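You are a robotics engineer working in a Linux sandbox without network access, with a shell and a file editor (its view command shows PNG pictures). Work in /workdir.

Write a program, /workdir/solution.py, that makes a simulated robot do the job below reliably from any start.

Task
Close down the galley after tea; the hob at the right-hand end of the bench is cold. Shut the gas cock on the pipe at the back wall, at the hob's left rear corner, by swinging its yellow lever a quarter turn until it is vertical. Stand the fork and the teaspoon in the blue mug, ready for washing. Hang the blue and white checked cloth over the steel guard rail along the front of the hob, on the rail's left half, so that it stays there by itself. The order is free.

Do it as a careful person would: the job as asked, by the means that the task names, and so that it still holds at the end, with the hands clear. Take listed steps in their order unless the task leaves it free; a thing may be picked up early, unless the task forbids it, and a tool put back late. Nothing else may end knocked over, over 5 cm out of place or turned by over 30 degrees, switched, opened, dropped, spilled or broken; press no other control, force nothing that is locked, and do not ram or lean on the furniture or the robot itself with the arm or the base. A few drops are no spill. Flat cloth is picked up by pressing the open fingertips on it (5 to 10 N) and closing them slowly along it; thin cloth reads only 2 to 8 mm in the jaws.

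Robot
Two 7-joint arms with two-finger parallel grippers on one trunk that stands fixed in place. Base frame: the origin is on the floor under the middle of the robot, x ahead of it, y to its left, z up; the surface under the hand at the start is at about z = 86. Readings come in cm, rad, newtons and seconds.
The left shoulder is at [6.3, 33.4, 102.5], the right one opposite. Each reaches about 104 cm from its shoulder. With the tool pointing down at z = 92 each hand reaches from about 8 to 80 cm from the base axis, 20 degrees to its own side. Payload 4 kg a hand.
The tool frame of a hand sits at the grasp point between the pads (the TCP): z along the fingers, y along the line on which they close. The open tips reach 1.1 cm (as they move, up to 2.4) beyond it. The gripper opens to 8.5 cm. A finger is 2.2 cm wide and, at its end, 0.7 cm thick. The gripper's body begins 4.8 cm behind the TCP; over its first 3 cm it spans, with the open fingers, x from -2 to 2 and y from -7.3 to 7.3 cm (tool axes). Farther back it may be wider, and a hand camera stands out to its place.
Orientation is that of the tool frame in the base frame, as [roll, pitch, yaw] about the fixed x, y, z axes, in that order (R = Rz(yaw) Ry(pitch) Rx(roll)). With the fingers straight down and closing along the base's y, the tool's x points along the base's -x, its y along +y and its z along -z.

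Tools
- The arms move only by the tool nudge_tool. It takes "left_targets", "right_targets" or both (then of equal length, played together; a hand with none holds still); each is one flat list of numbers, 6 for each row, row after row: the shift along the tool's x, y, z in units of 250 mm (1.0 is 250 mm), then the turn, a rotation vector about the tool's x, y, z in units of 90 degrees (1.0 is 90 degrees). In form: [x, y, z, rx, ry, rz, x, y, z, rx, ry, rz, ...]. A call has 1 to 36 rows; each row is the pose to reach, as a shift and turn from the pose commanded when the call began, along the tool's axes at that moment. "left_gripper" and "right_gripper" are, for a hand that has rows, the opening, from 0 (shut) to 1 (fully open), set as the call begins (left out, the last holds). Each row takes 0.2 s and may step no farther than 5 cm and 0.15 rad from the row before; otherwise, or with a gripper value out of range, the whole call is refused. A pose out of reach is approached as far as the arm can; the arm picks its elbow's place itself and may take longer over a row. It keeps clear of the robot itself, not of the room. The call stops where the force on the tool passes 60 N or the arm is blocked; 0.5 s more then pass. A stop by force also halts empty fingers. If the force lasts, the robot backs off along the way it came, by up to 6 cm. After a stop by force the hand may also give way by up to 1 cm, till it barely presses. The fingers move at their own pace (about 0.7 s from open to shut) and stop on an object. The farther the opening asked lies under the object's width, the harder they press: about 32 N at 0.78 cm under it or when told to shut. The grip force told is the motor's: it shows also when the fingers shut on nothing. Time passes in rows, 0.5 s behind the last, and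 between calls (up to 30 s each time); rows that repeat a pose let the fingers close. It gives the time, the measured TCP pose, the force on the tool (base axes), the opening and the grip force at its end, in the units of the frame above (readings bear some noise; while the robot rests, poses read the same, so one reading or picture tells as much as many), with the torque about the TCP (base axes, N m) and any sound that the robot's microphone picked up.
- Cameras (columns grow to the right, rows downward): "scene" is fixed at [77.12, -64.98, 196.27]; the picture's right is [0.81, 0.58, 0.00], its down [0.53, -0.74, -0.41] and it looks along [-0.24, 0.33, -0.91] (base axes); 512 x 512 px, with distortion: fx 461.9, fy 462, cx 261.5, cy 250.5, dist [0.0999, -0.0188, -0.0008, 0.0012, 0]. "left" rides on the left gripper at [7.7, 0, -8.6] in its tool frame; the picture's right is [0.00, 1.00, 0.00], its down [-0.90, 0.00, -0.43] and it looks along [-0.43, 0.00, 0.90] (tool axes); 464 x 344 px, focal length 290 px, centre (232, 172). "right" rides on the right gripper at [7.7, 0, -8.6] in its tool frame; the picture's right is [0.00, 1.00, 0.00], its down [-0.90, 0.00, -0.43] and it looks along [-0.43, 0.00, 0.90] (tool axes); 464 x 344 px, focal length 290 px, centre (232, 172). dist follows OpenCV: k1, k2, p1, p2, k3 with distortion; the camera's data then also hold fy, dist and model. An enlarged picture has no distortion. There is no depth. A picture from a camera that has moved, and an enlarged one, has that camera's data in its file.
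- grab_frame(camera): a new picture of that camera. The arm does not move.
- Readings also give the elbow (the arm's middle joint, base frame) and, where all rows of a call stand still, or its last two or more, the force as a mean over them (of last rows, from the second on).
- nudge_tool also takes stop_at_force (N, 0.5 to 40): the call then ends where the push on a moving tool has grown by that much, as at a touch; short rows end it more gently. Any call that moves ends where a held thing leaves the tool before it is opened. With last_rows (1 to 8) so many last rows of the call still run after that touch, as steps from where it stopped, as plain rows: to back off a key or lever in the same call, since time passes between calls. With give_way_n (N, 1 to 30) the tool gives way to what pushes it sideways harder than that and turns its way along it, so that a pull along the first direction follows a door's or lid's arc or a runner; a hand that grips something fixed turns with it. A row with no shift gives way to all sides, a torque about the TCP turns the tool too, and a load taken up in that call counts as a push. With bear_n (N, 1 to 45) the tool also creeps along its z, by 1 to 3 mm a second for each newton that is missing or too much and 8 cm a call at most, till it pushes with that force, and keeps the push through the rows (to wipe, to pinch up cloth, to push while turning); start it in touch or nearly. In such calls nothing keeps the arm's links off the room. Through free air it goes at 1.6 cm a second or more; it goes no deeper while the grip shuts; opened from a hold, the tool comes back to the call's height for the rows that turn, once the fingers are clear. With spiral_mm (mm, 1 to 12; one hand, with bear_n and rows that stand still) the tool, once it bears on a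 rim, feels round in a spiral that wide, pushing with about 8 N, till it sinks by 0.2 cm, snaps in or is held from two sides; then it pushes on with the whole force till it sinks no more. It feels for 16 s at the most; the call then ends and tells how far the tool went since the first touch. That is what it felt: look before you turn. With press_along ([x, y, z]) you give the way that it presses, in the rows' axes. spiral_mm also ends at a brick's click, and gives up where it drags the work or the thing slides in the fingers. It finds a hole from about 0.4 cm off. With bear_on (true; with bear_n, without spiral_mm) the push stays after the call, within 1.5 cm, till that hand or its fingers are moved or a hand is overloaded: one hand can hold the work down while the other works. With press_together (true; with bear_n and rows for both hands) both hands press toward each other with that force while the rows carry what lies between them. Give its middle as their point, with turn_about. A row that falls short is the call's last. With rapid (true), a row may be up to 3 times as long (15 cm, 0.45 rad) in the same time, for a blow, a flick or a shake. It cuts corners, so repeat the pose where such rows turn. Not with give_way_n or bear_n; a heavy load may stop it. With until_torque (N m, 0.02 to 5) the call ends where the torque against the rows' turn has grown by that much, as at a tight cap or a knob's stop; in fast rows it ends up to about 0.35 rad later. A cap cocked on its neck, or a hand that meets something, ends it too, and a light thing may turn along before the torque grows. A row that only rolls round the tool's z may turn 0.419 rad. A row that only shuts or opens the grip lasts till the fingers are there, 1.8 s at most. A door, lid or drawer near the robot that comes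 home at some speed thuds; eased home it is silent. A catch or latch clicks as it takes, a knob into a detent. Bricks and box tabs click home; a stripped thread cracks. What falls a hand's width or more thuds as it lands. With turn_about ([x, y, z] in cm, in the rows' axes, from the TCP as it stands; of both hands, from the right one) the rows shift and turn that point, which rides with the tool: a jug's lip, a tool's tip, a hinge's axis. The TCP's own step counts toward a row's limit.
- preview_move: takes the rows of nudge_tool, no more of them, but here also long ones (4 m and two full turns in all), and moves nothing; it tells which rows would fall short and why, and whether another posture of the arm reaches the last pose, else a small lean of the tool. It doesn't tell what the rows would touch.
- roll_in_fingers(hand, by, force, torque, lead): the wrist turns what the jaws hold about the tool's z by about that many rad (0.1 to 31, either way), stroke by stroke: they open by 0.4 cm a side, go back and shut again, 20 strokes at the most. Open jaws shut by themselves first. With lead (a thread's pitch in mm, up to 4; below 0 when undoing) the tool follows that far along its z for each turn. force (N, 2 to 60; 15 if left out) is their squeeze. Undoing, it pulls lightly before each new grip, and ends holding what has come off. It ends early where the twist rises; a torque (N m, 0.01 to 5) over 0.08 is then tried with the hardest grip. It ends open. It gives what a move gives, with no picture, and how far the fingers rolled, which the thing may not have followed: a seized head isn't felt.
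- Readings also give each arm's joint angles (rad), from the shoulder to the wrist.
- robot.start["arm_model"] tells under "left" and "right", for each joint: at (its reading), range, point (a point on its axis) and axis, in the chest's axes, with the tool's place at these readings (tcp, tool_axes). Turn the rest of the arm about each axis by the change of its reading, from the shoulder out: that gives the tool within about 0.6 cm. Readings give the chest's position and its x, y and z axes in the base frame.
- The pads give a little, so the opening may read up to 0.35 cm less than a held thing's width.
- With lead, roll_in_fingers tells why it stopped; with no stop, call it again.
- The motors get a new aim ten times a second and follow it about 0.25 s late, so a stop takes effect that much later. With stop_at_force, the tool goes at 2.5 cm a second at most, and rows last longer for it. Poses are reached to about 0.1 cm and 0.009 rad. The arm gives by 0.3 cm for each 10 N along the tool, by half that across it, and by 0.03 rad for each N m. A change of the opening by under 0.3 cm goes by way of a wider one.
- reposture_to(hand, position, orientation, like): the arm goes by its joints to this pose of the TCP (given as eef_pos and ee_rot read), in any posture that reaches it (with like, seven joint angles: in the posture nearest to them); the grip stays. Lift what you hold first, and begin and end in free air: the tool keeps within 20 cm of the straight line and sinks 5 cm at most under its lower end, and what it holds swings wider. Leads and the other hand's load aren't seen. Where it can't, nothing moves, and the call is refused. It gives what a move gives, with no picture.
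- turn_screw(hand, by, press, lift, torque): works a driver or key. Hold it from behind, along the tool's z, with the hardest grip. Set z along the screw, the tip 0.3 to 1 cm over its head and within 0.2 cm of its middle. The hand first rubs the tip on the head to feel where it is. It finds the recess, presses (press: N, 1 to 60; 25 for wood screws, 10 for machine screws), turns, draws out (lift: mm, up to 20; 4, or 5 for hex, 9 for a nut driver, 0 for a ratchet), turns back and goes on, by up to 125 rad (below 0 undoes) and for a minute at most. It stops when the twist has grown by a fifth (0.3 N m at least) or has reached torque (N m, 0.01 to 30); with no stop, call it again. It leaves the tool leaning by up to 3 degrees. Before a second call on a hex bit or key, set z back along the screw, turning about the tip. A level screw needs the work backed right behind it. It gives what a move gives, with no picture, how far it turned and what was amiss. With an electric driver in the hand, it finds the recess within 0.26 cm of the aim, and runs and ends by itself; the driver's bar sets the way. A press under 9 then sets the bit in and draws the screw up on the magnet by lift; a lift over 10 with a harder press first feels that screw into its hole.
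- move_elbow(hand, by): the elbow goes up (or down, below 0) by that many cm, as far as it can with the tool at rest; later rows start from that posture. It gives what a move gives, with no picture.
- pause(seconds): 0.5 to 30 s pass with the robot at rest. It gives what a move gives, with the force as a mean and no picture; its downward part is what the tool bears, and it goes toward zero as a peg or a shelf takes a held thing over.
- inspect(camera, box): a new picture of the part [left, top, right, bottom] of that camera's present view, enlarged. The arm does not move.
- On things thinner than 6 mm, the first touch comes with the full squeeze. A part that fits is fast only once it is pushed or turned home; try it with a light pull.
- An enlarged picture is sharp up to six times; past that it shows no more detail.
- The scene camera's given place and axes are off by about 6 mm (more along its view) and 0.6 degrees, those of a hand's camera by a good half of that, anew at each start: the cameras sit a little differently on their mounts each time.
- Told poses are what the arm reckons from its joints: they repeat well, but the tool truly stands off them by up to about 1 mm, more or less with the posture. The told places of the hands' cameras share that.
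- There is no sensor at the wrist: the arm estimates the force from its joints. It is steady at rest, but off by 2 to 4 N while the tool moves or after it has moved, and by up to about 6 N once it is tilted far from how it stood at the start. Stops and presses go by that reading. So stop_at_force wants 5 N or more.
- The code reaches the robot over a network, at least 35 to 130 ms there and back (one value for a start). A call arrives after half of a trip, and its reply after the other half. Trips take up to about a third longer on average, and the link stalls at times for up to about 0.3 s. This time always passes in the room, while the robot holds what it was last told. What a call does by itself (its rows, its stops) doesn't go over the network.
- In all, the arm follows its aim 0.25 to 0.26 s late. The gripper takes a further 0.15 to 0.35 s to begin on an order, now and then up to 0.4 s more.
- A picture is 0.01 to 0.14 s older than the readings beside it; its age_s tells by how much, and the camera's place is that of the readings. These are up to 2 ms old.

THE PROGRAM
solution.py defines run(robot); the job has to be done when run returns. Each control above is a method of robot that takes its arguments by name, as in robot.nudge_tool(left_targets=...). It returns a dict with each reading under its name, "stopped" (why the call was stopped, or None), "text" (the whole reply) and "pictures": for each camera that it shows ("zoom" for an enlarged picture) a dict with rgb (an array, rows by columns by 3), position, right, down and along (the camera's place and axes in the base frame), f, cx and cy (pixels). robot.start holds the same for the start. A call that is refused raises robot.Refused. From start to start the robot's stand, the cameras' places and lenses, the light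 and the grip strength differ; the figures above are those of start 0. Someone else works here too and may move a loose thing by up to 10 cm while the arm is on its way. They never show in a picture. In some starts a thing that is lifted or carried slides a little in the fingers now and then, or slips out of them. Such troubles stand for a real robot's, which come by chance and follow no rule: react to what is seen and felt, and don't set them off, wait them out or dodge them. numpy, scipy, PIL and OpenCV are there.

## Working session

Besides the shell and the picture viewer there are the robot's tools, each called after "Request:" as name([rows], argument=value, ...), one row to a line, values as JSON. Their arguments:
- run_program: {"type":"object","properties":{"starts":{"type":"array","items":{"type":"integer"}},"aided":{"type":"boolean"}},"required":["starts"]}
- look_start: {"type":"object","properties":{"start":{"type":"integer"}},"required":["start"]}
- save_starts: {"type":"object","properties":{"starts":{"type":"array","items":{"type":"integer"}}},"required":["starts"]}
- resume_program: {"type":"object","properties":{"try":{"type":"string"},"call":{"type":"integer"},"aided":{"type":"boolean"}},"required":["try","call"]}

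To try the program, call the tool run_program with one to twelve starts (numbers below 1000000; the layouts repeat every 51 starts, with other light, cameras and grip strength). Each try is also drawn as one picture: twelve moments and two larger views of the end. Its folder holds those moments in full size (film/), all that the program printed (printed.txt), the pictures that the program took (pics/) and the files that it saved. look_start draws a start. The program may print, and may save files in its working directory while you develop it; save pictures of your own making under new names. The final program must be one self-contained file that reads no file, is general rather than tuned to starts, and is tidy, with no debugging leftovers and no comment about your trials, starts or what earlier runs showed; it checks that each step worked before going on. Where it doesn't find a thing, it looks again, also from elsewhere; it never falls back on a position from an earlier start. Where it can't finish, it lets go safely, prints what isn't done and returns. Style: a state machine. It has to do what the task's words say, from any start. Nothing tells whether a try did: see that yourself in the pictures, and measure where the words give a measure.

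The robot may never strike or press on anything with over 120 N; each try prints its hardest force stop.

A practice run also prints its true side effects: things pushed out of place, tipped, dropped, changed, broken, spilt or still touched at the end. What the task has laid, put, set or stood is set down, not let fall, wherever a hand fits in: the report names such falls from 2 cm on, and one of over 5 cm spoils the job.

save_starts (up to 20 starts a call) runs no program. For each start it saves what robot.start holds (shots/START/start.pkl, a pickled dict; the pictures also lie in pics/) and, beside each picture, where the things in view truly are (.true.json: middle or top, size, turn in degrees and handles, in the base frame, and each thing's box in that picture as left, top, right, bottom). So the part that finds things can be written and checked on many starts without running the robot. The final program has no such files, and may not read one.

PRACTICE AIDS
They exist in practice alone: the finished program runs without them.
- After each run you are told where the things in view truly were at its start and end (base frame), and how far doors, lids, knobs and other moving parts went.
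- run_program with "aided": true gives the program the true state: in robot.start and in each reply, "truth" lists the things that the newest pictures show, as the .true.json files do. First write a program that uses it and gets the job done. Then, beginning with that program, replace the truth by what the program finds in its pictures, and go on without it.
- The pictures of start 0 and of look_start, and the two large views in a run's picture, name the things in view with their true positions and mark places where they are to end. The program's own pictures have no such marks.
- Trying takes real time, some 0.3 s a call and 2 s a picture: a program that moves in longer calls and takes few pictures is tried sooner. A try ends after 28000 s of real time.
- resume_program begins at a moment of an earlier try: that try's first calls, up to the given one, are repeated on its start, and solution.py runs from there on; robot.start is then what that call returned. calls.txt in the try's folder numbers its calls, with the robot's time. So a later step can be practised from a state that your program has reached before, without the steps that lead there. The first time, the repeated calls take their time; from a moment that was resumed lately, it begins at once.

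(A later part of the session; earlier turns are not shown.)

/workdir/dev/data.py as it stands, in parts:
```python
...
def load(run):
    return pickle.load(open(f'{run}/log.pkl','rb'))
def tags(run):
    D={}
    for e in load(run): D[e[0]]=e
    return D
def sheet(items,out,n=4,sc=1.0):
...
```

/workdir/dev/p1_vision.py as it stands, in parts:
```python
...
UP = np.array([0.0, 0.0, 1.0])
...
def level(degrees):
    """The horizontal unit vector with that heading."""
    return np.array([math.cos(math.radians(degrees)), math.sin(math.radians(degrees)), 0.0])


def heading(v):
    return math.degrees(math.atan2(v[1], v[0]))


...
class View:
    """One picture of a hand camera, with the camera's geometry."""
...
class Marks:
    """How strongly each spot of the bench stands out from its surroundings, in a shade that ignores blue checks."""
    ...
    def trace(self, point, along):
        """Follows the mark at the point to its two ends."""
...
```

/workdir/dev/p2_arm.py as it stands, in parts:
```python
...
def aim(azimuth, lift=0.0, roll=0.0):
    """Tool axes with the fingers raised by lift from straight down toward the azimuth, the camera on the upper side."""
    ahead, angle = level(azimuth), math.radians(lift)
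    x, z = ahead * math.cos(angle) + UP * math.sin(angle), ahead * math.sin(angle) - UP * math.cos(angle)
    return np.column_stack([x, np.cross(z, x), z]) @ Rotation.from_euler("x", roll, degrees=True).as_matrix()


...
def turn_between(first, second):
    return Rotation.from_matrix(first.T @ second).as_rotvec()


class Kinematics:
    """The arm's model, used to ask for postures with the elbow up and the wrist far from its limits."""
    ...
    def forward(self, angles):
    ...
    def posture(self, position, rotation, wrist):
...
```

```bash
cd /workdir; sed -n 420,561p dev/p1_vision.py; echo -----------; cat dev/p2_arm.py
```

```text
    @property
    def along(self):
        return unit(self.tip - self.hub)

    @property
    def middle(self):
        return (self.hub + self.tip) / 2

    @property
    def off_vertical(self):
        return math.degrees(math.acos(min(abs(self.along[2]), 1.0)))


def yellow_bars(view):
    """Plain yellow bars in the picture: the pixels of both ends, the width, and the brass seen round each end."""
    yellow = (view.log @ np.array([-1, 2, -1], np.float32)) * view.clear
    yellow[view.log[..., 0] < view.log[..., 1] - 0.25] = 0
    labels, count = ndimage.label(yellow > 0.45)
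    rows, columns = np.indices(yellow.shape)
    bars = []
    for label in 1 + np.nonzero(np.bincount(labels.ravel(), minlength=2)[1:] > 80)[0]:
        blob = (labels == label) & (yellow > 0.5 * np.percentile(yellow[labels == label], 75))
        pixels = np.column_stack([columns[blob], rows[blob]]).astype(np.float32)
        inlying = np.ones(len(pixels), bool)
        for _ in range(4):
            ux, uy, x, y = cv2.fitLine(pixels[inlying], cv2.DIST_L1, 0, 0.01, 0.01).ravel()
            s, t = (pixels - (x, y)) @ (ux, uy), (pixels - (x, y)) @ (-uy, ux)
            sections = np.bincount((s - s.min()).astype(int))
            width = float(np.median(sections))
            inlying = np.abs(t) < 0.6 * width
        filled = np.nonzero(np.bincount((s[inlying] - s.min()).astype(int)) > 0.5 * width)[0]
        if not len(filled) or not 3.2 < (filled[-1] - filled[0]) / max(width, 1) < 8 or inlying.mean() < 0.7:
            continue
        ends = np.array([(x, y) + (s.min() + k) * np.array([ux, uy]) for k in (filled[0] - 0.5, filled[-1] + 1)])
        if not ndimage.binary_erosion(view.clear, iterations=3)[blob].all():
            continue
        beside = np.abs((columns - x) * -uy + (rows - y) * ux) > 0.8 * width
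        brass = [float(np.clip(yellow - 0.15, 0, 0.4)[beside & (np.hypot(columns - u, rows - v) < 2 * width)].sum()) for u, v in ends]
        bars.append((ends + 0.5, width, np.array(brass) / width ** 2))
    return bars


def crossing(views, pixels):
    """The point nearest to the pixels' rays, and how far they pass from it."""
    across = [np.eye(3) - np.outer(ray, ray) for ray in (view.ray(pixel) for view, pixel in zip(views, pixels))]
    point = np.linalg.solve(sum(across), sum(a @ view.origin for a, view in zip(across, views)))
    return point, max(np.linalg.norm(a @ (point - view.origin)) for a, view in zip(across, views))


def find_lever(first, second):
    """The cock's yellow lever, from two views."""
    best, least = None, 1.0
    for ends, width, brass in yellow_bars(first):
        for others, _, other_brass in yellow_bars(second):
            if (ends[1] - ends[0]) @ (others[1] - others[0]) < 0:
                others, other_brass = others[::-1], other_brass[::-1]
            middle, miss = crossing((first, second), (ends.mean(0), others.mean(0)))
            points = [crossing((first, second), pair)[0] for pair in zip(ends, others)]
            hub = int(np.argmax(brass + other_brass))
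            depth = (middle - first.origin) @ first.axes[2]
            lever = Lever(points[hub], points[1 - hub], width * depth / first.focal)
            lever.why = round(miss, 2), np.round(brass + other_brass, 2)
            if miss < least and depth > 5 and 5 < lever.length < 14 and middle[2] > BENCH + 5:
                best, least = lever, miss
    return best


# ---------------------------------------------------------------- changes between two pictures

def fine_change(before, after):
    """What is new and thin in the second of two pictures from one place; soft shadows and exposure drop out."""
    change = blur(after.log - before.log, 0.6)
    soft = cv2.medianBlur(np.clip(change * 60 + 128.5, 0, 255).astype(np.uint8), 17).astype(np.float32)
    change = np.abs(change - (soft - 128) / 60).max(2)
    return np.clip(change - 1.5 * np.median(change), 0, 0.3)


def held_handle(before, after, pinch, tool, stub, length):
    """How a held handle lies in the tool's x-z plane: its pivot in degrees and the stub that juts out behind."""
    change = fine_change(before, after)
    reach = np.concatenate([np.arange(0.4 - stub, -1.5, 0.15), np.arange(2.0, 0.65 * length - stub, 0.15)])
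    offsets, pivots = np.arange(-1.8, 1.81, 0.1), np.arange(-40, 41)

    def evidence(degrees, reach):
        along = -math.cos(math.radians(degrees)) * tool[:, 0] + math.sin(math.radians(degrees)) * tool[:, 2]
        values, _ = after.sample(change, pinch + offsets[:, None, None] * tool[:, 2] + reach[None, :, None] * along)
        return values[7:-7] - (values[:-14] + values[14:]) / 2

    scores = np.array([evidence(degrees, reach).mean(1) for degrees in pivots])
    turn, offset = np.unravel_index(np.argmax(scores), scores.shape)
    if scores.max() < 0.06:
        return None
    behind = np.arange(1.2, stub + 3, 0.1)
    rows = evidence(pivots[turn], -behind)[max(offset - 3, 0):offset + 4].max(0)
    last = np.argmax(np.cumsum(rows - 0.4 * scores.max()))
    return float(pivots[turn]), float(behind[last]), round(float(scores.max()),2), round(offsets[offset+7],1)


def new_handle(before, after, mug):
    """How plainly the second picture shows a new handle that leans on the mug's rim from inside."""
    change = fine_change(before, after)
    best = 0.0
    for outward in CIRCLE:
        for run in (0.9, 1.2, 1.5):
            along = unit(run * mug.radius * outward + mug.rim - mug.foot)
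            aside = unit(np.cross(along, mug.rim - after.origin))
            line = mug.rim + 0.9 * mug.radius * outward + np.arange(-2.5, 3.0, 0.15)[:, None] * along
            values, _ = after.sample(change, line + np.arange(-1.6, 1.61, 0.1)[:, None, None] * aside)
            best = max(best, float((values[9:-9] - (values[:-18] + values[18:]) / 2).mean(1).max()))
    return best


def hanging_length(view, pinch):
    """How far a pinched cloth hangs down."""
    aside = unit(np.cross(UP, pinch - view.origin))
    points = pinch - np.arange(0, 38, 0.2)[:, None, None] * UP + np.arange(-14, 14, 0.2)[None, :, None] * aside
    depths = np.sort(pinch[2] - check_dots(view, points, 0.2)[:, 2])
    return float(min(depths[-1], depths[-3] + 2.0)) if len(depths) >= 5 else None


def cloth_over_rail(views, rail):
    """Where the cloth hangs over the rail, as a share of the rail's length; None if it does not.

    The two views stand a little apart along the rail, so that the checks agree only at their true height.
    """
    plans = [Plan.under(view, rail.left[2] - 2, 0.2) for view in views]
    dots = np.vstack([check_dots(view, plan.points, plan.step) for view, plan in zip(views, plans)])
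    if len(dots) < 8:
        return None
    span = rail.right - rail.left
    share, depths = float(np.median((dots - rail.left) @ span / (span @ span))), (dots - rail.left) @ rail.inward
    patch = rail.at(share) + np.arange(-1.5, 1.6, 0.2)[:, None, None] * rail.inward + np.arange(-6, 6.1, 0.2)[None, :, None] * unit(span)
    blues = [blueness(view) for view in views]

    def agreement(z):
        patterns = [view.sample(blue, patch + (z - rail.left[2]) * UP)[0] for view, blue in zip(views, blues)]
        return np.corrcoef([(pattern - cv2.blur(pattern, (15, 1))).ravel() for pattern in patterns])[0, 1]

    height = max(np.arange(BENCH, rail.left[2] + 4, 0.5), key=agreement)
    cloth_over_rail.why = np.round([share, depths.min(), depths.max(), height, agreement(height)], 2)
    on_top = height > rail.left[2] - 1.5 and agreement(height) > 0.6
    return share if on_top and depths.min() < -0.8 and depths.max() > 0.8 else None
-----------


# ---------------------------------------------------------------- arms

class Hindered(Exception):
    """The arm did not get where it was sent."""


class Slipped(Exception):
    """What the hand held has left it."""


def aim(azimuth, lift=0.0, roll=0.0):
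    """Tool axes with the fingers raised by lift from straight down toward the azimuth, the camera on the upper side."""
    ahead, angle = level(azimuth), math.radians(lift)
    x, z = ahead * math.cos(angle) + UP * math.sin(angle), ahead * math.sin(angle) - UP * math.cos(angle)
    return np.column_stack([x, np.cross(z, x), z]) @ Rotation.from_euler("x", roll, degrees=True).as_matrix()


def camera_pose(place, target):
    """The tool pose that puts a hand's camera at the place, looking at the target."""
    along = unit(target - place)
    right = unit(np.cross(along, UP))
    axes = Rotation.from_matrix(np.column_stack([right, np.cross(along, right), along]) @ CAMERA_AXES).as_matrix()
    return place - axes @ CAMERA_PLACE, axes


def turn_between(first, second):
    return Rotation.from_matrix(first.T @ second).as_rotvec()


class Kinematics:
    """The arm's model, used to ask for postures with the elbow up and the wrist far from its limits."""

    def __init__(self, start, side):
        model, chest, origin = start["arm_model"][side], np.array(start["chest axes"]).T, np.array(start["chest position"])
        self.zero, self.limits = np.array(model["at"]), np.array(model["range"])
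        self.points = np.array(model["point"]) @ chest.T + origin
        self.axes = np.array([unit(chest @ axis) for axis in model["axis"]])
        self.tcp, self.tool = chest @ model["tcp"] + origin, chest @ np.array(model["tool_axes"]).T

    def forward(self, angles):
        turn, shift, points, axes = np.eye(3), np.zeros(3), [], []
        for point, axis, angle in zip(self.points, self.axes, angles - self.zero):
            points.append(turn @ point + shift)
            axes.append(turn @ axis)
            joint = Rotation.from_rotvec(axis * angle).as_matrix()
            turn, shift = turn @ joint, shift + turn @ (point - joint @ point)
        return turn @ self.tcp + shift, turn @ self.tool, np.array(points), np.array(axes)

    def posture(self, position, rotation, wrist):
        azimuth = math.radians(heading(position - self.points[1])) * self.axes[0][2]
        seed = np.array([azimuth, 0.3, 0.0, 1.3, *wrist])
        angles = seed
        for round_ in range(80):
            tcp, tool, points, axes = self.forward(angles)
            error = np.concatenate([(position - tcp) / 50, Rotation.from_matrix(rotation @ tool.T).as_rotvec()])
            jacobian = np.vstack([np.cross(axes, tcp - points).T / 50, axes.T])
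            inverse = jacobian.T @ np.linalg.inv(jacobian @ jacobian.T + 1e-3 * np.eye(6))
            step = inverse @ error
            if round_ < 65:
                step += (np.eye(7) - inverse @ jacobian) @ ((seed - angles) * [0, 0, 0.3, 0, 0.1, 0, 0])
            angles = np.clip(angles + step * min(1, 0.3 / (np.abs(step).max() + 1e-9)), *(self.limits + [0.03, -0.03]).T)
        return angles


class Arm:
    """Moves one hand by poses in the base frame, and watches over what it holds."""

    def __init__(self, robot, side, wrist):
        self.robot, self.side, self.wrist = robot, side, wrist
        self.kinematics = Kinematics(robot.start, side)
        self.holding = False
        self._read(robot.start)
        self.position, self.rotation = self.measured

    def _read(self, reply):
        self.measured = np.array(reply[self.side + "_eef_pos"]), Rotation.from_euler("xyz", reply[self.side + "_ee_rot"]).as_matrix()
        self.opening = reply[self.side + "_opening"]

    def _finish(self, reply, pose, may_touch=False, creeps=False):
        """Takes in a move's reply; tells whether the move ended at a touch."""
        self._read(reply)
        stop = reply["stopped"] or ""
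        short = np.linalg.norm(self.measured[0] - pose[0]) > 1.2 or np.linalg.norm(turn_between(self.measured[1], pose[1])) > 0.1
        self.position, self.rotation = self.measured if stop or short or creeps else pose
        if self.holding and (self.opening < 0.1 or "left the tool" in stop):
            self.holding = False
            raise Slipped
        if may_touch and "as much as was asked" in stop:
            return True
        if stop or (short and not creeps):
            raise Hindered(stop or "the pose is out of reach")
        return False

    def _send(self, rows, grip=None, **options):
        numbers = [np.concatenate([self.rotation.T @ (position - self.position) / 25, turn_between(self.rotation, rotation) / (math.pi / 2)])
                   for position, rotation in rows]
        options[self.side + "_targets"] = np.ravel(numbers).tolist()
        if grip is not None:
            options[self.side + "_gripper"] = float(grip)
        return self._finish(self.robot.nudge_tool(**options), rows[-1], "stop_at_force" in options, "bear_n" in options)

    def follow(self, poses, step=4.0, turn=0.12, grip=None, touch=None):
        """Goes through the poses in rows of at most step cm and turn rad; tells whether a push of touch N ended it."""
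        rows, last = [], (self.position, self.rotation)
        for position, rotation in poses:
            shift, spin = position - last[0], turn_between(last[1], rotation)
            count = max(1, math.ceil(np.linalg.norm(shift) / step), math.ceil(np.linalg.norm(spin) / turn))
            rows += [(last[0] + shift * k / count, last[1] @ Rotation.from_rotvec(spin * k / count).as_matrix()) for k in range(1, count + 1)]
            last = (position, rotation)
        batch = min(36, int(2.8 / turn))
        options = {"stop_at_force": touch} if touch else {}
        return any(self._send(rows[first:first + batch], grip, **options) for first in range(0, len(rows), batch))

    def move(self, position, rotation=None, **options):
        return self.follow([(position, self.rotation if rotation is None else rotation)], **options)

    def shift(self, offset, **options):
        return self.move(self.position + offset, **options)

    def grip(self, opening, **options):
        self._send([(self.position, self.rotation)] * 4, opening, **options)

    def travel(self, position, rotation):
        """Goes to a pose through free air; a large turn is made by the joints, so that the elbow stays up."""
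        if np.linalg.norm(turn_between(self.rotation, rotation)) > 0.65:
            try:
                reply = self.robot.reposture_to(hand=self.side, position=position.tolist(),
                                                orientation=Rotation.from_matrix(rotation).as_euler("xyz").tolist(),
                                                like=self.kinematics.posture(position, rotation, self.wrist).tolist())
            except self.robot.Refused:
                pass
            else:
                self._finish(reply, (position, rotation))
                return
        self.move(position, rotation)

    def look(self):
        return View(self.robot.grab_frame(camera=self.side)["pictures"][self.side], self.opening)
```

```bash
cd /workdir; cat dev/exp5.py; echo ------; cat dev/lib0.py; cat dev/data.py; cat dev/mont.py
```

```text
import pickle
T={}; LOG=[]; TXT=[]
def say(*a): TXT.append(' '.join(str(x) for x in a))
def truth(r):
    t=r.get('truth')
    if t is None: return
    for th in (t['things'] if isinstance(t,dict) else t): T[th['name']]=th
class Lost(Exception): pass
def run(robot):
    try: job(robot)
    except Exception as e:
        import traceback; say(traceback.format_exc()); print('EXC',repr(e))
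    pickle.dump(LOG,open('log.pkl','wb')); open('log.txt','w').write('\n'.join(TXT))
def job(robot):
    st={'r':robot.start}; truth(robot.start)
    R=Arm(robot,'right',st); L=Arm(robot,'left',st)
    def note(self,r,what=''):
        if 'right_eef_pos' in r: st['r']=r
        s=r.get('stopped')
        if s and 'as much as was asked' not in s:
            say('STOP t',r['clock'],self.side,self.p,'open',self.opening,s)
            if self.side=='right' and st.get('holding'): self.cp,self.cR=self.p,self.R; raise Lost()
        if r['right_elbow'][2]<118: say('low elbow',r['right_elbow'])
        return r
    Arm.note=note
    def look(a,tag,box=None):
        r=robot.grab_frame(camera=a.side) if box is None else robot.inspect(camera=a.side,box=box)
        truth(r); LOG.append((tag,r['pictures'][a.side if box is None else 'zoom'],dict(T),R.p,R.R,R.opening))
    def show(n,tag):
        truth(robot.grab_frame(camera='scene')); t=T[n]
        c=np.array(t['centre']); say(tag,'t',st['r']['clock'],n,c,'yaw',t.get('yaw'),'tilt',t.get('tilt'),'in tool',R.R.T@(c-R.p),'open',R.opening,'mug',T['mug blue']['top'])
    def go(a,p,Q,like=None):
        try: a.posture(p,Q,like)
        except robot.Refused as e:
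            say('refused',a.side,p,e); a.cp,a.cR=a.p,a.R; a.move(p,Q)
    dy=T['gas cock']['pivot'][1]+42
    go(L,[45,28,118],aim(0,20))
    go(R,[36,-28,116],aim(0,12)); look(R,'V1')
    R.move([40,-42,112],aim(0,5)); look(R,'R2')
    R.move([40,-64,112],aim(0,5)); look(R,'R4')
    R.move([48,-66,115],aim(0,-5)); look(R,'R3')
    R.move([48,-44,115],aim(0,-5)); look(R,'R1')
    R.move([56,-16,116],aim(0,18)); look(R,'V2')
    R.move([68,-10,114],aim(10,40)); look(R,'V3')
    R.move([70,-26,112],aim(5,40)); look(R,'V4')
    go(R,[66,-34,114],aim(0,92)); look(R,'L1')
    R.grip(0,3)
    R.move([78,-36+dy,106],aim(-5,90)); look(R,'L2')
    R.move([80,-46+dy,103],aim(-8,90)); look(R,'L3')
    R.move([88,-47.5+dy,102.3]); R.move([93.4,-47.5+dy,102.3],step=.5,stop_at_force=8)
    pts=[]
    for a in range(0,100,10):
        t=math.radians(a); u=np.array([0,-math.cos(t),math.sin(t)]); n=np.array([0,math.sin(t),math.cos(t)])
        pts.append((np.array([93.4,-42+dy,105])+5.5*u-(0.8+1.1*math.cos(t)+0.7*math.sin(t))*n,R.cR))
    R.path(pts+[(pts[-1][0]+[0,.6,0],R.cR)],step=.5,stop_at_force=9); say('lever end',R.p,R.F)
    R.move(R.cp+[0,-1.2,0]); R.move(R.cp+[-15,0,-3]); look(R,'L4')
    go(R,[58,-22+dy,112],aim(50,10))
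    mug=np.array(T['mug blue']['top'])
    go(L,*lookat(mug+[-12,26,33],mug+[0,0,11]),like=[0.3,0.7,0.1,1.4,1.3,-1.0,-1.0])
    for name,length,back in (('fork',19.5,5.0),('teaspoon',14,2.6)):
      for attempt in range(3):
       try:
        look(L,'M0'+name)
        for k in range(2):
            if k==0: show(name,'before')
            c=np.array(T[name]['centre']); yaw=math.radians(T[name]['yaw']); u=np.array([math.cos(yaw),math.sin(yaw),0])
            g=c-u*(length/2-back); G=frame([0,0,-1],-u)
            if k==0:
                go(R,c+u*3+[0,0,16],G); R.grip(1,3); look(R,'P1'+name)
        R.move([g[0],g[1],100],G,grip=0.42); R.move([g[0],g[1],92],step=3); look(R,'P2'+name); show(name,'above')
        c2=np.array(T[name]['centre'])
        if np.linalg.norm(c2-c)>0.8: say('MOVED',name); R.move(R.cp+[0,0,12]); continue
        R.move([g[0],g[1],87.5],step=0.4,stop_at_force=7)
        R.move(R.p+[0,0,0.25])
        R.grip(0,4); look(R,'G'+name); st['holding']=True
        R.move(R.cp+[0,0,4],step=1); show(name,'lifted')
        R.move(R.cp+[0,0,8],step=2)
        reach=length-back
        def pose(tip,lift):
            A=aim(35,lift); return np.array(tip)-A@[-reach,0,2.0],A
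        h=np.array([math.cos(math.radians(35)),math.sin(math.radians(35)),0])
        R.path([([45,-22+dy,101],aim(70,0)),([55,-20+dy,104],aim(50,20))][name=='fork':],step=3,turn=0.08); show(name,'carried')
        mug=np.array(T['mug blue']['top'])
        R.path([pose(mug+[0,0,11],58)],step=3,turn=0.08); look(L,'M1'+name); look(R,'H'+name); show(name,'over mug')
        mug=np.array(T['mug blue']['top'])
        R.move(*pose(mug-h*1.0+[0,0,3],58),step=1.5)
        R.move(*pose(mug-h*2.0+[0,0,-.3],58),step=0.3,stop_at_force=7); look(L,'M2'+name); show(name,'in mug')
        st['holding']=False
        R.grip(0.3,4)
        R.move(R.cp-R.cR[:,2]*6,step=1.5); R.move(R.cp+[0,0,6]); show(name,'released')
        go(R,[58,-22+dy,112],aim(50,10))
        break
       except Lost:
        st['holding']=False; look(R,'lost'+name); R.move(R.cp+[0,0,8]); go(R,[50,-22+dy,116],aim(0,18)); R.grip(1,3); look(R,'lostV'+name); show(name,'lost')
    look(L,'M3')
    L.move(*lookat([58,12+dy,120],[38,-48+dy,100]))
    for attempt in range(3):
      try:
        name='dish cloth'; show(name,'before')
        cs=np.array(T[name]['corners']); cs=cs[np.argsort(-cs[:,0])]; g=cs[:2].mean(0)-[2.5,0,0]
        go(R,[g[0]-8,g[1],108],aim(0,10)); R.grip(1,3); look(R,'C1')
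        R.move([g[0],g[1],93],aim(0,0),grip=.7,step=3); look(R,'C2'); show(name,'above')
        cs2=np.array(T[name]['corners']); cs2=cs2[np.argsort(-cs2[:,0])]
        if np.linalg.norm(cs2[:2].mean(0)-cs[:2].mean(0))>1: say('MOVED cloth'); R.move(R.cp+[0,0,12]); continue
        R.move([g[0],g[1],87.5],step=0.4,stop_at_force=7)
        for o in (0.5,0.3,0.1,0): R.grip(o,4,bear_n=7)
        st['holding']=True; say('pinch',R.opening)
        R.path([(R.cp+[-3,0,10],R.cR),([38,-22+dy,112],R.cR),([32.5,-26+dy,112],R.cR),([32.5,-47.5+dy,112],R.cR)],step=2); look(L,'C3'); show(name,'hanging')
        rail=np.array([38.3,-47.5+dy,94.4]); rad=9
        def at(a): return rail+rad*np.array([math.sin(math.radians(a)),0,math.cos(math.radians(a))])+[0,0,2.4]
        R.path([([34,-47.5+dy,105],R.cR)]+[(at(a),R.cR) for a in (0,15,30,45,60,75,90)],step=1)
        R.path([(rail+[6.5,0,-.5],R.cR),(rail+[4,0,-1.5],R.cR)],step=.5,stop_at_force=10); show(name,'draped')
        st['holding']=False
        R.grip(0.4,4); R.move(R.cp+[1,0,18],step=1.5); look(L,'C4'); show(name,'released'); say(T[name])
        break
      except Lost:
        st['holding']=False; R.move(R.cp+[0,0,5]); go(R,[40,-30+dy,116],aim(0,12)); R.grip(1,3); look(R,'lostcloth'); look(L,'lostclothL'); show(name,'lost'); say(T[name])
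    R.move([38,-47+dy,113],aim(0,12),grip=1); look(R,'E1')
    R.move([46,-47+dy,113],aim(0,-3)); look(R,'E2')
    R.move([60,-25,118],aim(0,20)); R.move(mug+[-12,0,27],aim(5,35)); look(R,'E3')
------
import math
VERBOSE=False
import numpy as np
import cv2
from scipy.spatial.transform import Rotation as Rot

def unit(v):
    v = np.asarray(v, float)
    return v / np.linalg.norm(v)

def frame(z, x):
    z = unit(z); x = np.asarray(x, float); x = unit(x - z * (x @ z))
    return np.column_stack([x, np.cross(z, x), z])

def aim(azimuth, lift, roll=0.0):
    """tool pointing `lift` degrees up from straight down toward azimuth, camera outside"""
    a, l = math.radians(azimuth), math.radians(lift)
    h = np.array([math.cos(a), math.sin(a), 0.0]); up = np.array([0, 0, 1.0])
    R = frame(h * math.sin(l) - up * math.cos(l), h * math.cos(l) + up * math.sin(l))
    return R @ Rot.from_rotvec([0, 0, math.radians(roll)]).as_matrix()

class Kin:
    def __init__(self, start, side):
        m = start['arm_model'][side]
        self.at = np.array(m['at']); self.range = np.array(m['range'])
        A = np.array(start['chest axes']).T; c = np.array(start['chest position'])
        self.point = np.array(m['point']) @ A.T + c
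        self.axis = np.array([unit(A @ a) for a in m['axis']])
        self.tcp = A @ m['tcp'] + c
        self.R = Rot.from_matrix(A @ np.array(m['tool_axes']).T).as_matrix()
    def fk(self, q):
        R, t = np.eye(3), np.zeros(3); pts, axs = [], []
        for p, a, d in zip(self.point, self.axis, np.asarray(q) - self.at):
            pts.append(R @ p + t); axs.append(R @ a)
            Ri = Rot.from_rotvec(a * d).as_matrix()
            t = t + R @ (p - Ri @ p); R = R @ Ri
        return R @ self.tcp + t, R @ self.R, np.array(pts), np.array(axs)
    def ik(self, p, R, q0, rest=None, n=80):
        q = np.array(q0, float)
        for i in range(n):
            pp, RR, pts, axs = self.fk(q)
            e = np.r_[(p - pp) / 50, Rot.from_matrix(R @ RR.T).as_rotvec()]
            J = np.vstack([np.cross(axs, pp - pts).T / 50, axs.T])
            Ji = J.T @ np.linalg.inv(J @ J.T + 1e-3 * np.eye(6))
            dq = Ji @ e
            if rest is not None and i < n - 15:
                dq += (np.eye(7) - Ji @ J) @ (0.3 * (np.array(rest) - q) * [0, 0, 1, 0, .3, 0, 0])
            q = np.clip(q + dq * min(1, 0.3 / (abs(dq).max() + 1e-9)), self.range[:, 0] + .03, self.range[:, 1] - .03)
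        return q, np.linalg.norm(e[:3]) * 50, np.linalg.norm(e[3:])

class Arm:
    def __init__(self, robot, side, state):
        self.robot, self.side, self.state = robot, side, state
        self.kin = Kin(robot.start, side) if 'arm_model' in robot.start else None
        self.cp, self.cR = self.p, self.R
    @property
    def r(self): return self.state['r']
    @property
    def p(self): return np.array(self.r[self.side + '_eef_pos'])
    @property
    def R(self): return Rot.from_euler('xyz', self.r[self.side + '_ee_rot']).as_matrix()
    @property
    def q(self): return np.array(self.r[self.side + '_joint angles'])
    @property
    def F(self): return np.array(self.r[self.side + '_wrist_force'])
    @property
    def opening(self): return self.r[self.side + '_opening']
    def note(self, r, what=''):
        if self.side + '_eef_pos' in r: self.state['r'] = r
        if VERBOSE or r.get('stopped'): print(what, self.side, 't', r.get('clock'), 'p', self.p, 'F', self.F, 'open', self.opening, 'q', self.q, 'stop', r.get('stopped'))
        return r
    def rows(self, poses, step=4.0, turn=0.12):
        p0, R0 = self.cp, self.cR; pa, Ra = p0, R0; rows = []
        for pb, Rb in poses:
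            pb = np.asarray(pb, float); w = Rot.from_matrix(Ra.T @ Rb).as_rotvec()
            n = max(1, math.ceil(np.linalg.norm(pb - pa) / step), math.ceil(np.linalg.norm(w) / turn))
            for i in range(1, n + 1):
                p = pa + (pb - pa) * i / n; R = Ra @ Rot.from_rotvec(w * i / n).as_matrix()
                rows.append((p, R))
            pa, Ra = pb, Rb
        return rows
    def send(self, rows, grip=None, **kw):
        p0, R0 = self.cp, self.cR
        flat = [float(v) for p, R in rows for v in np.r_[R0.T @ (p - p0) / 25, Rot.from_matrix(R0.T @ R).as_rotvec() / (math.pi / 2)]]
        a = {self.side + '_targets': flat}
        if grip is not None: a[self.side + '_gripper'] = float(grip)
        r = self.note(self.robot.nudge_tool(**a, **kw), 'want %s' % rows[-1][0].round(2))
        if r['stopped'] or 'bear_n' in kw or np.linalg.norm(self.p - rows[-1][0]) > 1.0:
            self.cp, self.cR = self.p, self.R
        else: self.cp, self.cR = rows[-1]
        return r
    def path(self, poses, grip=None, step=4.0, turn=0.12, **kw):
        rows = self.rows(poses, step, turn)
        while rows:
            n = 36 if turn * 36 < 3 else int(3 / turn)
            r = self.send(rows[:n], grip, **kw); rows = rows[n:]
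            if r['stopped']: break
        return r
    def move(self, p=None, R=None, **kw):
        return self.path([(self.cp if p is None else p, self.cR if R is None else R)], **kw)
    def grip(self, g, n=1, **kw):
        return self.send([(self.cp, self.cR)] * n, g, **kw)
    def posture(self, p, R, like=None):
        if like is None:
            sh = self.kin.point[1]; az = math.atan2(p[1] - sh[1], p[0] - sh[0]) * self.kin.axis[0][2]
            like, e1, e2 = self.kin.ik(np.array(p, float), R, [az, .3, 0, 1.3, 0, 1.4, 0], rest=np.zeros(7))
        self.cp, self.cR = np.array(p, float), R
        return self.note(self.robot.reposture_to(hand=self.side, position=[float(v) for v in p], orientation=[float(v) for v in Rot.from_matrix(R).as_euler('xyz')], like=[float(v) for v in like]))
    def look(self):
        return self.robot.grab_frame(camera=self.side)['pictures'][self.side]
np.set_printoptions(precision=2, suppress=True, linewidth=200)

def zoom(robot, P, half, cam='scene'):
    c=robot.start['pictures']['scene']; d=np.array(P,float)-c['position']; z=d@c['along']
    u=c['cx']+c['f']*(d@c['right'])/z; v=c['cy']+c['f']*(d@c['down'])/z; h=c['f']*half/z
    return robot.inspect(camera='scene', box=[int(max(0,u-h)),int(max(0,v-h)),int(min(512,u+h)),int(min(512,v+h))])
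def lookat(cam_pos, target, up=(0,0,1)):
    a=unit(np.array(target,float)-cam_pos); r=unit(np.cross(a,up)); d=np.cross(a,r)
    A=np.column_stack([r,d,a]); B=np.column_stack([[0,1,0],unit([-.902,0,-.431]),unit([-.431,0,.902])])
    R=A@B.T
    return np.array(cam_pos,float)-R@[7.7,0,-8.6], R
import pickle, glob, numpy as np, cv2
np.set_printoptions(precision=2, suppress=True, linewidth=200)
def load(run):
    return pickle.load(open(f'{run}/log.pkl','rb'))
def tags(run):
    D={}
    for e in load(run): D[e[0]]=e
    return D
def sheet(items,out,n=4,sc=1.0):
    o=[]
    for t,im in items:
        im=im if im.ndim==3 else np.dstack([im]*3)
        im=np.ascontiguousarray(np.clip(im,0,255).astype(np.uint8)[:,:,::-1])
        if sc!=1: im=cv2.resize(im,None,fx=sc,fy=sc,interpolation=cv2.INTER_AREA if sc<1 else cv2.INTER_CUBIC)
        cv2.putText(im,t,(4,14),0,0.45,(0,0,0),3);cv2.putText(im,t,(4,14),0,0.45,(0,255,255),1); o.append(im)
    H=max(i.shape[0] for i in o); W=max(i.shape[1] for i in o)
    o=[np.pad(i,((0,H-i.shape[0]),(0,W-i.shape[1]),(0,0))) for i in o]
    while len(o)%n: o.append(np.zeros_like(o[0]))
    cv2.imwrite(out,np.vstack([np.hstack(o[i:i+n]) for i in range(0,len(o),n)]))
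import sys, cv2, numpy as np, os
out=sys.argv[1]; n=int(sys.argv[2]); sc=float(sys.argv[3]); fs=sys.argv[4:]
ims=[cv2.imread(f) for f in fs]
ims=[cv2.resize(i,None,fx=sc,fy=sc,interpolation=cv2.INTER_AREA if sc<1 else cv2.INTER_CUBIC) for i in ims]
H=max(i.shape[0] for i in ims); W=max(i.shape[1] for i in ims)
o=[]
for f,i in zip(fs,ims):
    c=np.zeros((H,W,3),np.uint8); c[:i.shape[0],:i.shape[1]]=i
    t=f.split('/'); t=(t[1]+' ' if len(t)>2 else '')+os.path.basename(f)[:-4]
    cv2.putText(c,t,(4,14),0,0.45,(0,0,0),3);cv2.putText(c,t,(4,14),0,0.45,(0,255,255),1); o.append(c)
while len(o)%n: o.append(np.zeros_like(o[0]))
cv2.imwrite(out,np.vstack([np.hstack(o[i:i+n]) for i in range(0,len(o),n)]))
```

View /workdir/start0/pics/000_scene.png

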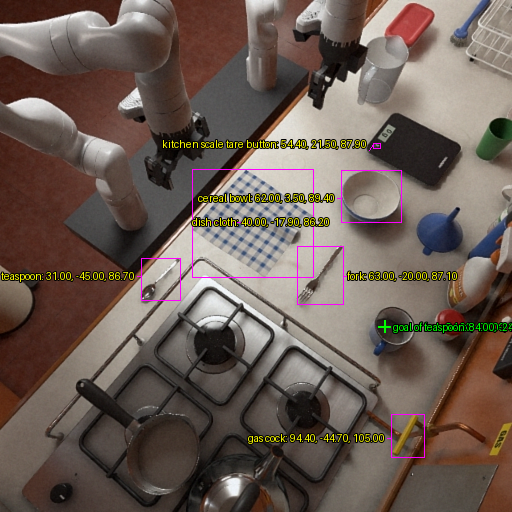

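```bash
cd /workdir/dev; cat > t_sheet.py <<'E'
from data import *
D=tags('../runs/010_start9')
print(list(D))
sheet([(k,v[1]['rgb']) for k,v in D.items() if k in ('V1','R2','R4','R3','R1','V2','L1','L2','L3','L4','M0fork','P1fork','P2fork','Gfork','M1fork','Hfork','M2fork','P1teaspoon','P2teaspoon','Gteaspoon','M1teaspoon','M3','C1','C2','C3','C4','E1','E2')],'s1.png',n=7,sc=0.55)
E
python3 t_sheet.py
cat > t_ik.py <<'E'
import pickle,sys
exec(open('p1_vision.py').read()); exec(open('p2_arm.py').read())
np.set_printoptions(precision=2,suppress=True,linewidth=200)
st=pickle.load(open('../shots/0/start.pkl','rb'))
K=Kinematics(st,'right'); print(K.limits.T)
def chk(p,R,w=(0,1.4,0)):
    q=K.posture(np.array(p,float),R,w); t,T,_,_=K.forward(q)
    return q,round(np.linalg.norm(t-p),2),round(np.degrees(np.linalg.norm(turn_between(T,R))),1)
for y in (-40.4,-30.4):
  for x in (29,31,33):
    for roll in (0,-5,-10,-15):
        print(y,x,roll,*chk([x,y,88.5],aim(90,0,roll)))
E
python3 t_ik.py
```

```text
['V1', 'R2', 'R4', 'R3', 'R1', 'V2', 'V3', 'V4', 'L1', 'L2', 'L3', 'L4', 'M0fork', 'P1fork', 'P2fork', 'Gfork', 'M1fork', 'Hfork', 'M2fork', 'M0teaspoon', 'P1teaspoon', 'P2teaspoon', 'Gteaspoon', 'M1teaspoon', 'Hteaspoon', 'M2teaspoon', 'M3', 'C1', 'C2', 'C3', 'C4', 'E1', 'E2', 'E3']
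[[-3.05 -2.2  -3.05  0.03 -3.05 -2.04 -3.05]
 [ 3.05  2.2   3.05  2.53  3.05  2.04  3.05]]
-40.4 29 0 [-0.32  0.12 -0.    2.36  0.    0.66  1.89] 0.0 0.0
-40.4 29 -5 [-0.36  0.06 -0.    2.43 -0.06  0.56  1.97] 0.0 0.0
-40.4 29 -10 [-0.41  0.02 -0.    2.5  -0.15  0.47  2.11] 0.0 0.0
-40.4 29 -15 [-0.48 -0.02 -0.01  2.5  -0.32  0.38  2.32] 4.13 3.9
-40.4 31 0 [-0.29  0.16 -0.    2.31  0.    0.67  1.86] 0.0 0.0
-40.4 31 -5 [-0.33  0.11 -0.    2.38 -0.05  0.57  1.94] 0.0 0.0
-40.4 31 -10 [-0.37  0.06 -0.01  2.45 -0.14  0.47  2.06] 0.0 0.0
-40.4 31 -15 [-0.43  0.03 -0.02  2.5  -0.3   0.37  2.25] 1.55 1.4
-40.4 33 0 [-0.27  0.19 -0.    2.26  0.    0.69  1.84] 0.0 0.0
-40.4 33 -5 [-0.3   0.14 -0.    2.33 -0.05  0.58  1.91] 0.0 0.0
-40.4 33 -10 [-0.35  0.1  -0.01  2.41 -0.12  0.47  2.01] 0.0 0.0
-40.4 33 -15 [-0.4   0.07 -0.02  2.48 -0.27  0.36  2.19] 0.0 0.0
-30.4 29 0 [0.11 0.09 0.   2.39 0.   0.66 1.46] 0.0 0.0
-30.4 29 -5 [0.12 0.04 0.   2.46 0.02 0.56 1.43] 0.0 0.0
-30.4 29 -10 [ 0.13 -0.01 -0.01  2.5   0.05  0.45  1.39] 1.82 1.7
-30.4 29 -15 [ 0.12 -0.07 -0.04  2.5   0.11  0.35  1.31] 6.1 5.7
-30.4 31 0 [0.1  0.14 0.   2.34 0.   0.67 1.47] 0.0 0.0
-30.4 31 -5 [0.11 0.08 0.   2.41 0.02 0.56 1.45] 0.0 0.0
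-30.4 31 -10 [0.13 0.03 0.   2.48 0.05 0.45 1.4 ] 0.0 0.0
-30.4 31 -15 [ 0.12 -0.01 -0.02  2.5   0.11  0.34  1.33] 3.48 3.2
-30.4 33 0 [0.09 0.18 0.   2.29 0.   0.68 1.48] 0.0 0.0
-30.4 33 -5 [0.1  0.12 0.   2.36 0.02 0.57 1.46] 0.0 0.0
-30.4 33 -10 [0.12 0.08 0.   2.43 0.04 0.46 1.42] 0.0 0.0
-30.4 33 -15 [0.13 0.04 0.   2.5  0.1  0.33 1.35] 0.63 0.6
```

View /workdir/dev/s1.png

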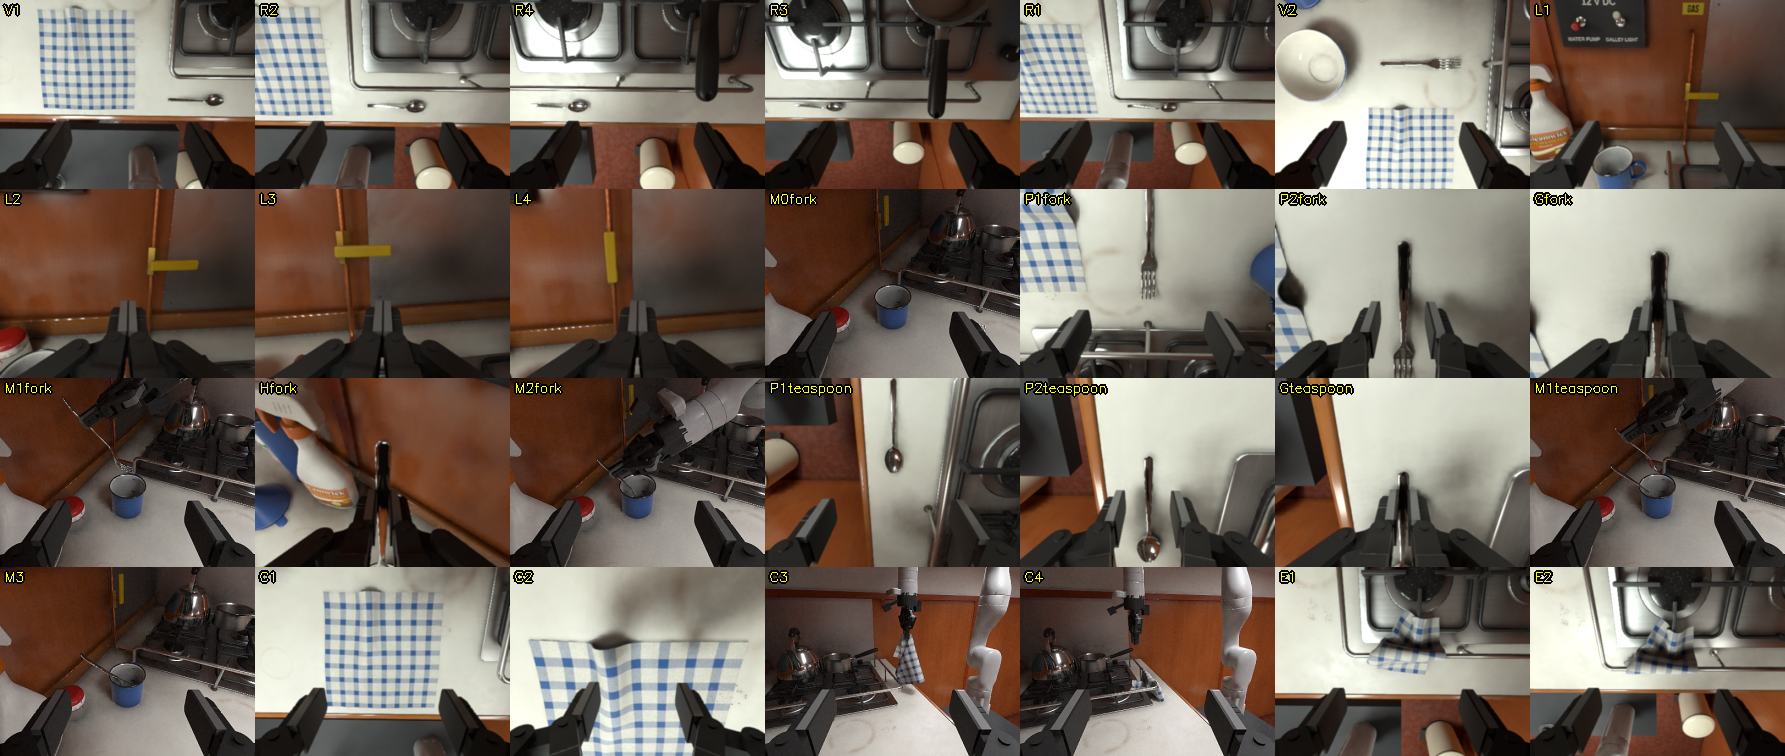

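```bash
cd /workdir/dev; cat > t_close.py <<'E'
from data import *
exec(open('p1_vision.py').read())
for run in sorted(glob.glob('../runs/010_*')):
    for e in load(run):
        tag,pic,T,p,R,o=e
        if tag.startswith('P2'):
            name=tag[2:]; L={'fork':19.5,'teaspoon':14}[name]
            c=np.array(T[name]['centre']); u=level(T[name]['yaw']); end=c-u*L/2; end[2]=86.8
            v=View(pic,o); M=Marks(v)
            out=[]
            for dx,da in ((0,0),(0.6,2),(-0.6,-3)):
                g=end+u*4+np.cross(UP,u)*dx
                s=M.trace(g,level(T[name]['yaw']+da))
                out.append(None if s is None else np.round([(s.end-end)@u,(s.end+s.along*4-end)@np.cross(UP,u),heading(s.along)-T[name]['yaw'],s.length,s.flaw],2))
            print(run[-7:],name[:4],*out)
E
python3 t_close.py
```

```text
_start1 fork [-0.05  0.07  0.12 17.8   0.64] [-0.03  0.07  0.12 17.8   0.64] [-0.06  0.07  0.13 17.8   0.64]
_start1 teas [-0.15 -0.02  0.06 15.    0.67] [-0.18 -0.02  0.09 15.    0.66] [-0.17 -0.02  0.06 15.    0.67]
start12 fork [ 0.15 -0.07  0.02 17.8   0.61] [ 0.13 -0.08  0.09 17.8   0.6 ] [ 0.18 -0.07  0.05 17.7   0.61]
start12 teas [-0.1  -0.25  0.31 14.2   0.73] [-0.12 -0.25  0.35 14.2   0.72] [-0.13 -0.25  0.35 14.2   0.72]
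start12 teas [ 0.1  -0.2   0.11 14.2   0.43] [ 0.08 -0.21  0.11 14.2   0.43] [ 0.07 -0.2   0.09 14.2   0.43]
start15 fork [ 0.1   0.05  0.05 17.8   0.68] [ 0.02  0.04  0.08 17.9   0.69] [ 0.09  0.05 -0.04 17.9   0.71]
start15 teas [ 0.   -0.08  0.32 14.6   0.52] [-0.03 -0.07  0.27 14.7   0.54] [-0.07 -0.07  0.3  14.7   0.54]
_start2 fork [ 0.05 -0.03  0.02 18.    0.57] [ 0.02 -0.03 -0.   18.    0.57] [ 0.03 -0.03 -0.03 18.    0.57]
_start2 teas [-0.1  -0.12  0.47 14.    0.62] [-0.07 -0.12  0.47 14.    0.62] [-0.07 -0.12  0.44 14.    0.62]
_start3 fork [ 0.45  0.27 -0.58  9.    0.41] [ 0.41  0.27 -0.54  9.    0.41] [ 0.45  0.27 -0.58  9.    0.41]
_start3 fork [ 0.3   0.12 -0.13 17.6   0.56] [ 0.37  0.12 -0.16 17.6   0.57] [ 0.34  0.12 -0.14 17.6   0.56]
_start3 teas [ 0.2  -0.02  0.26 14.2   0.54] [ 0.22 -0.02  0.29 14.2   0.54] [ 0.18 -0.02  0.25 14.3   0.55]
_start5 fork [-0.2  -0.07  0.24 18.1   0.54] [-0.23 -0.07  0.24 18.1   0.54] [-0.27 -0.07  0.22 18.2   0.54]
_start5 teas [-0.35 -0.15 -0.12 13.4   0.67] [-0.37 -0.15 -0.14 13.5   0.67] [-0.43 -0.15 -0.13 13.5   0.67]
_start7 fork [-0.1  -0.15 -0.98 18.2   0.63] [-0.12 -0.15 -0.94 18.2   0.61] [-0.07 -0.15 -0.97 18.2   0.62]
_start7 teas [-0.2  -0.25  0.32 14.    0.68] [-0.22 -0.25  0.26 14.1   0.68] [-0.28 -0.26  0.32 14.1   0.68]
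_start9 fork [-0.2   0.36 -0.11 18.2   0.59] [-0.19  0.36 -0.11 18.2   0.57] [-0.15  0.36 -0.06 18.1   0.58]
_start9 teas [-0.2   0.19  0.35 14.7   0.69] [-0.14  0.19  0.29 14.7   0.71] [-0.21  0.19  0.34 14.7   0.7 ]
```

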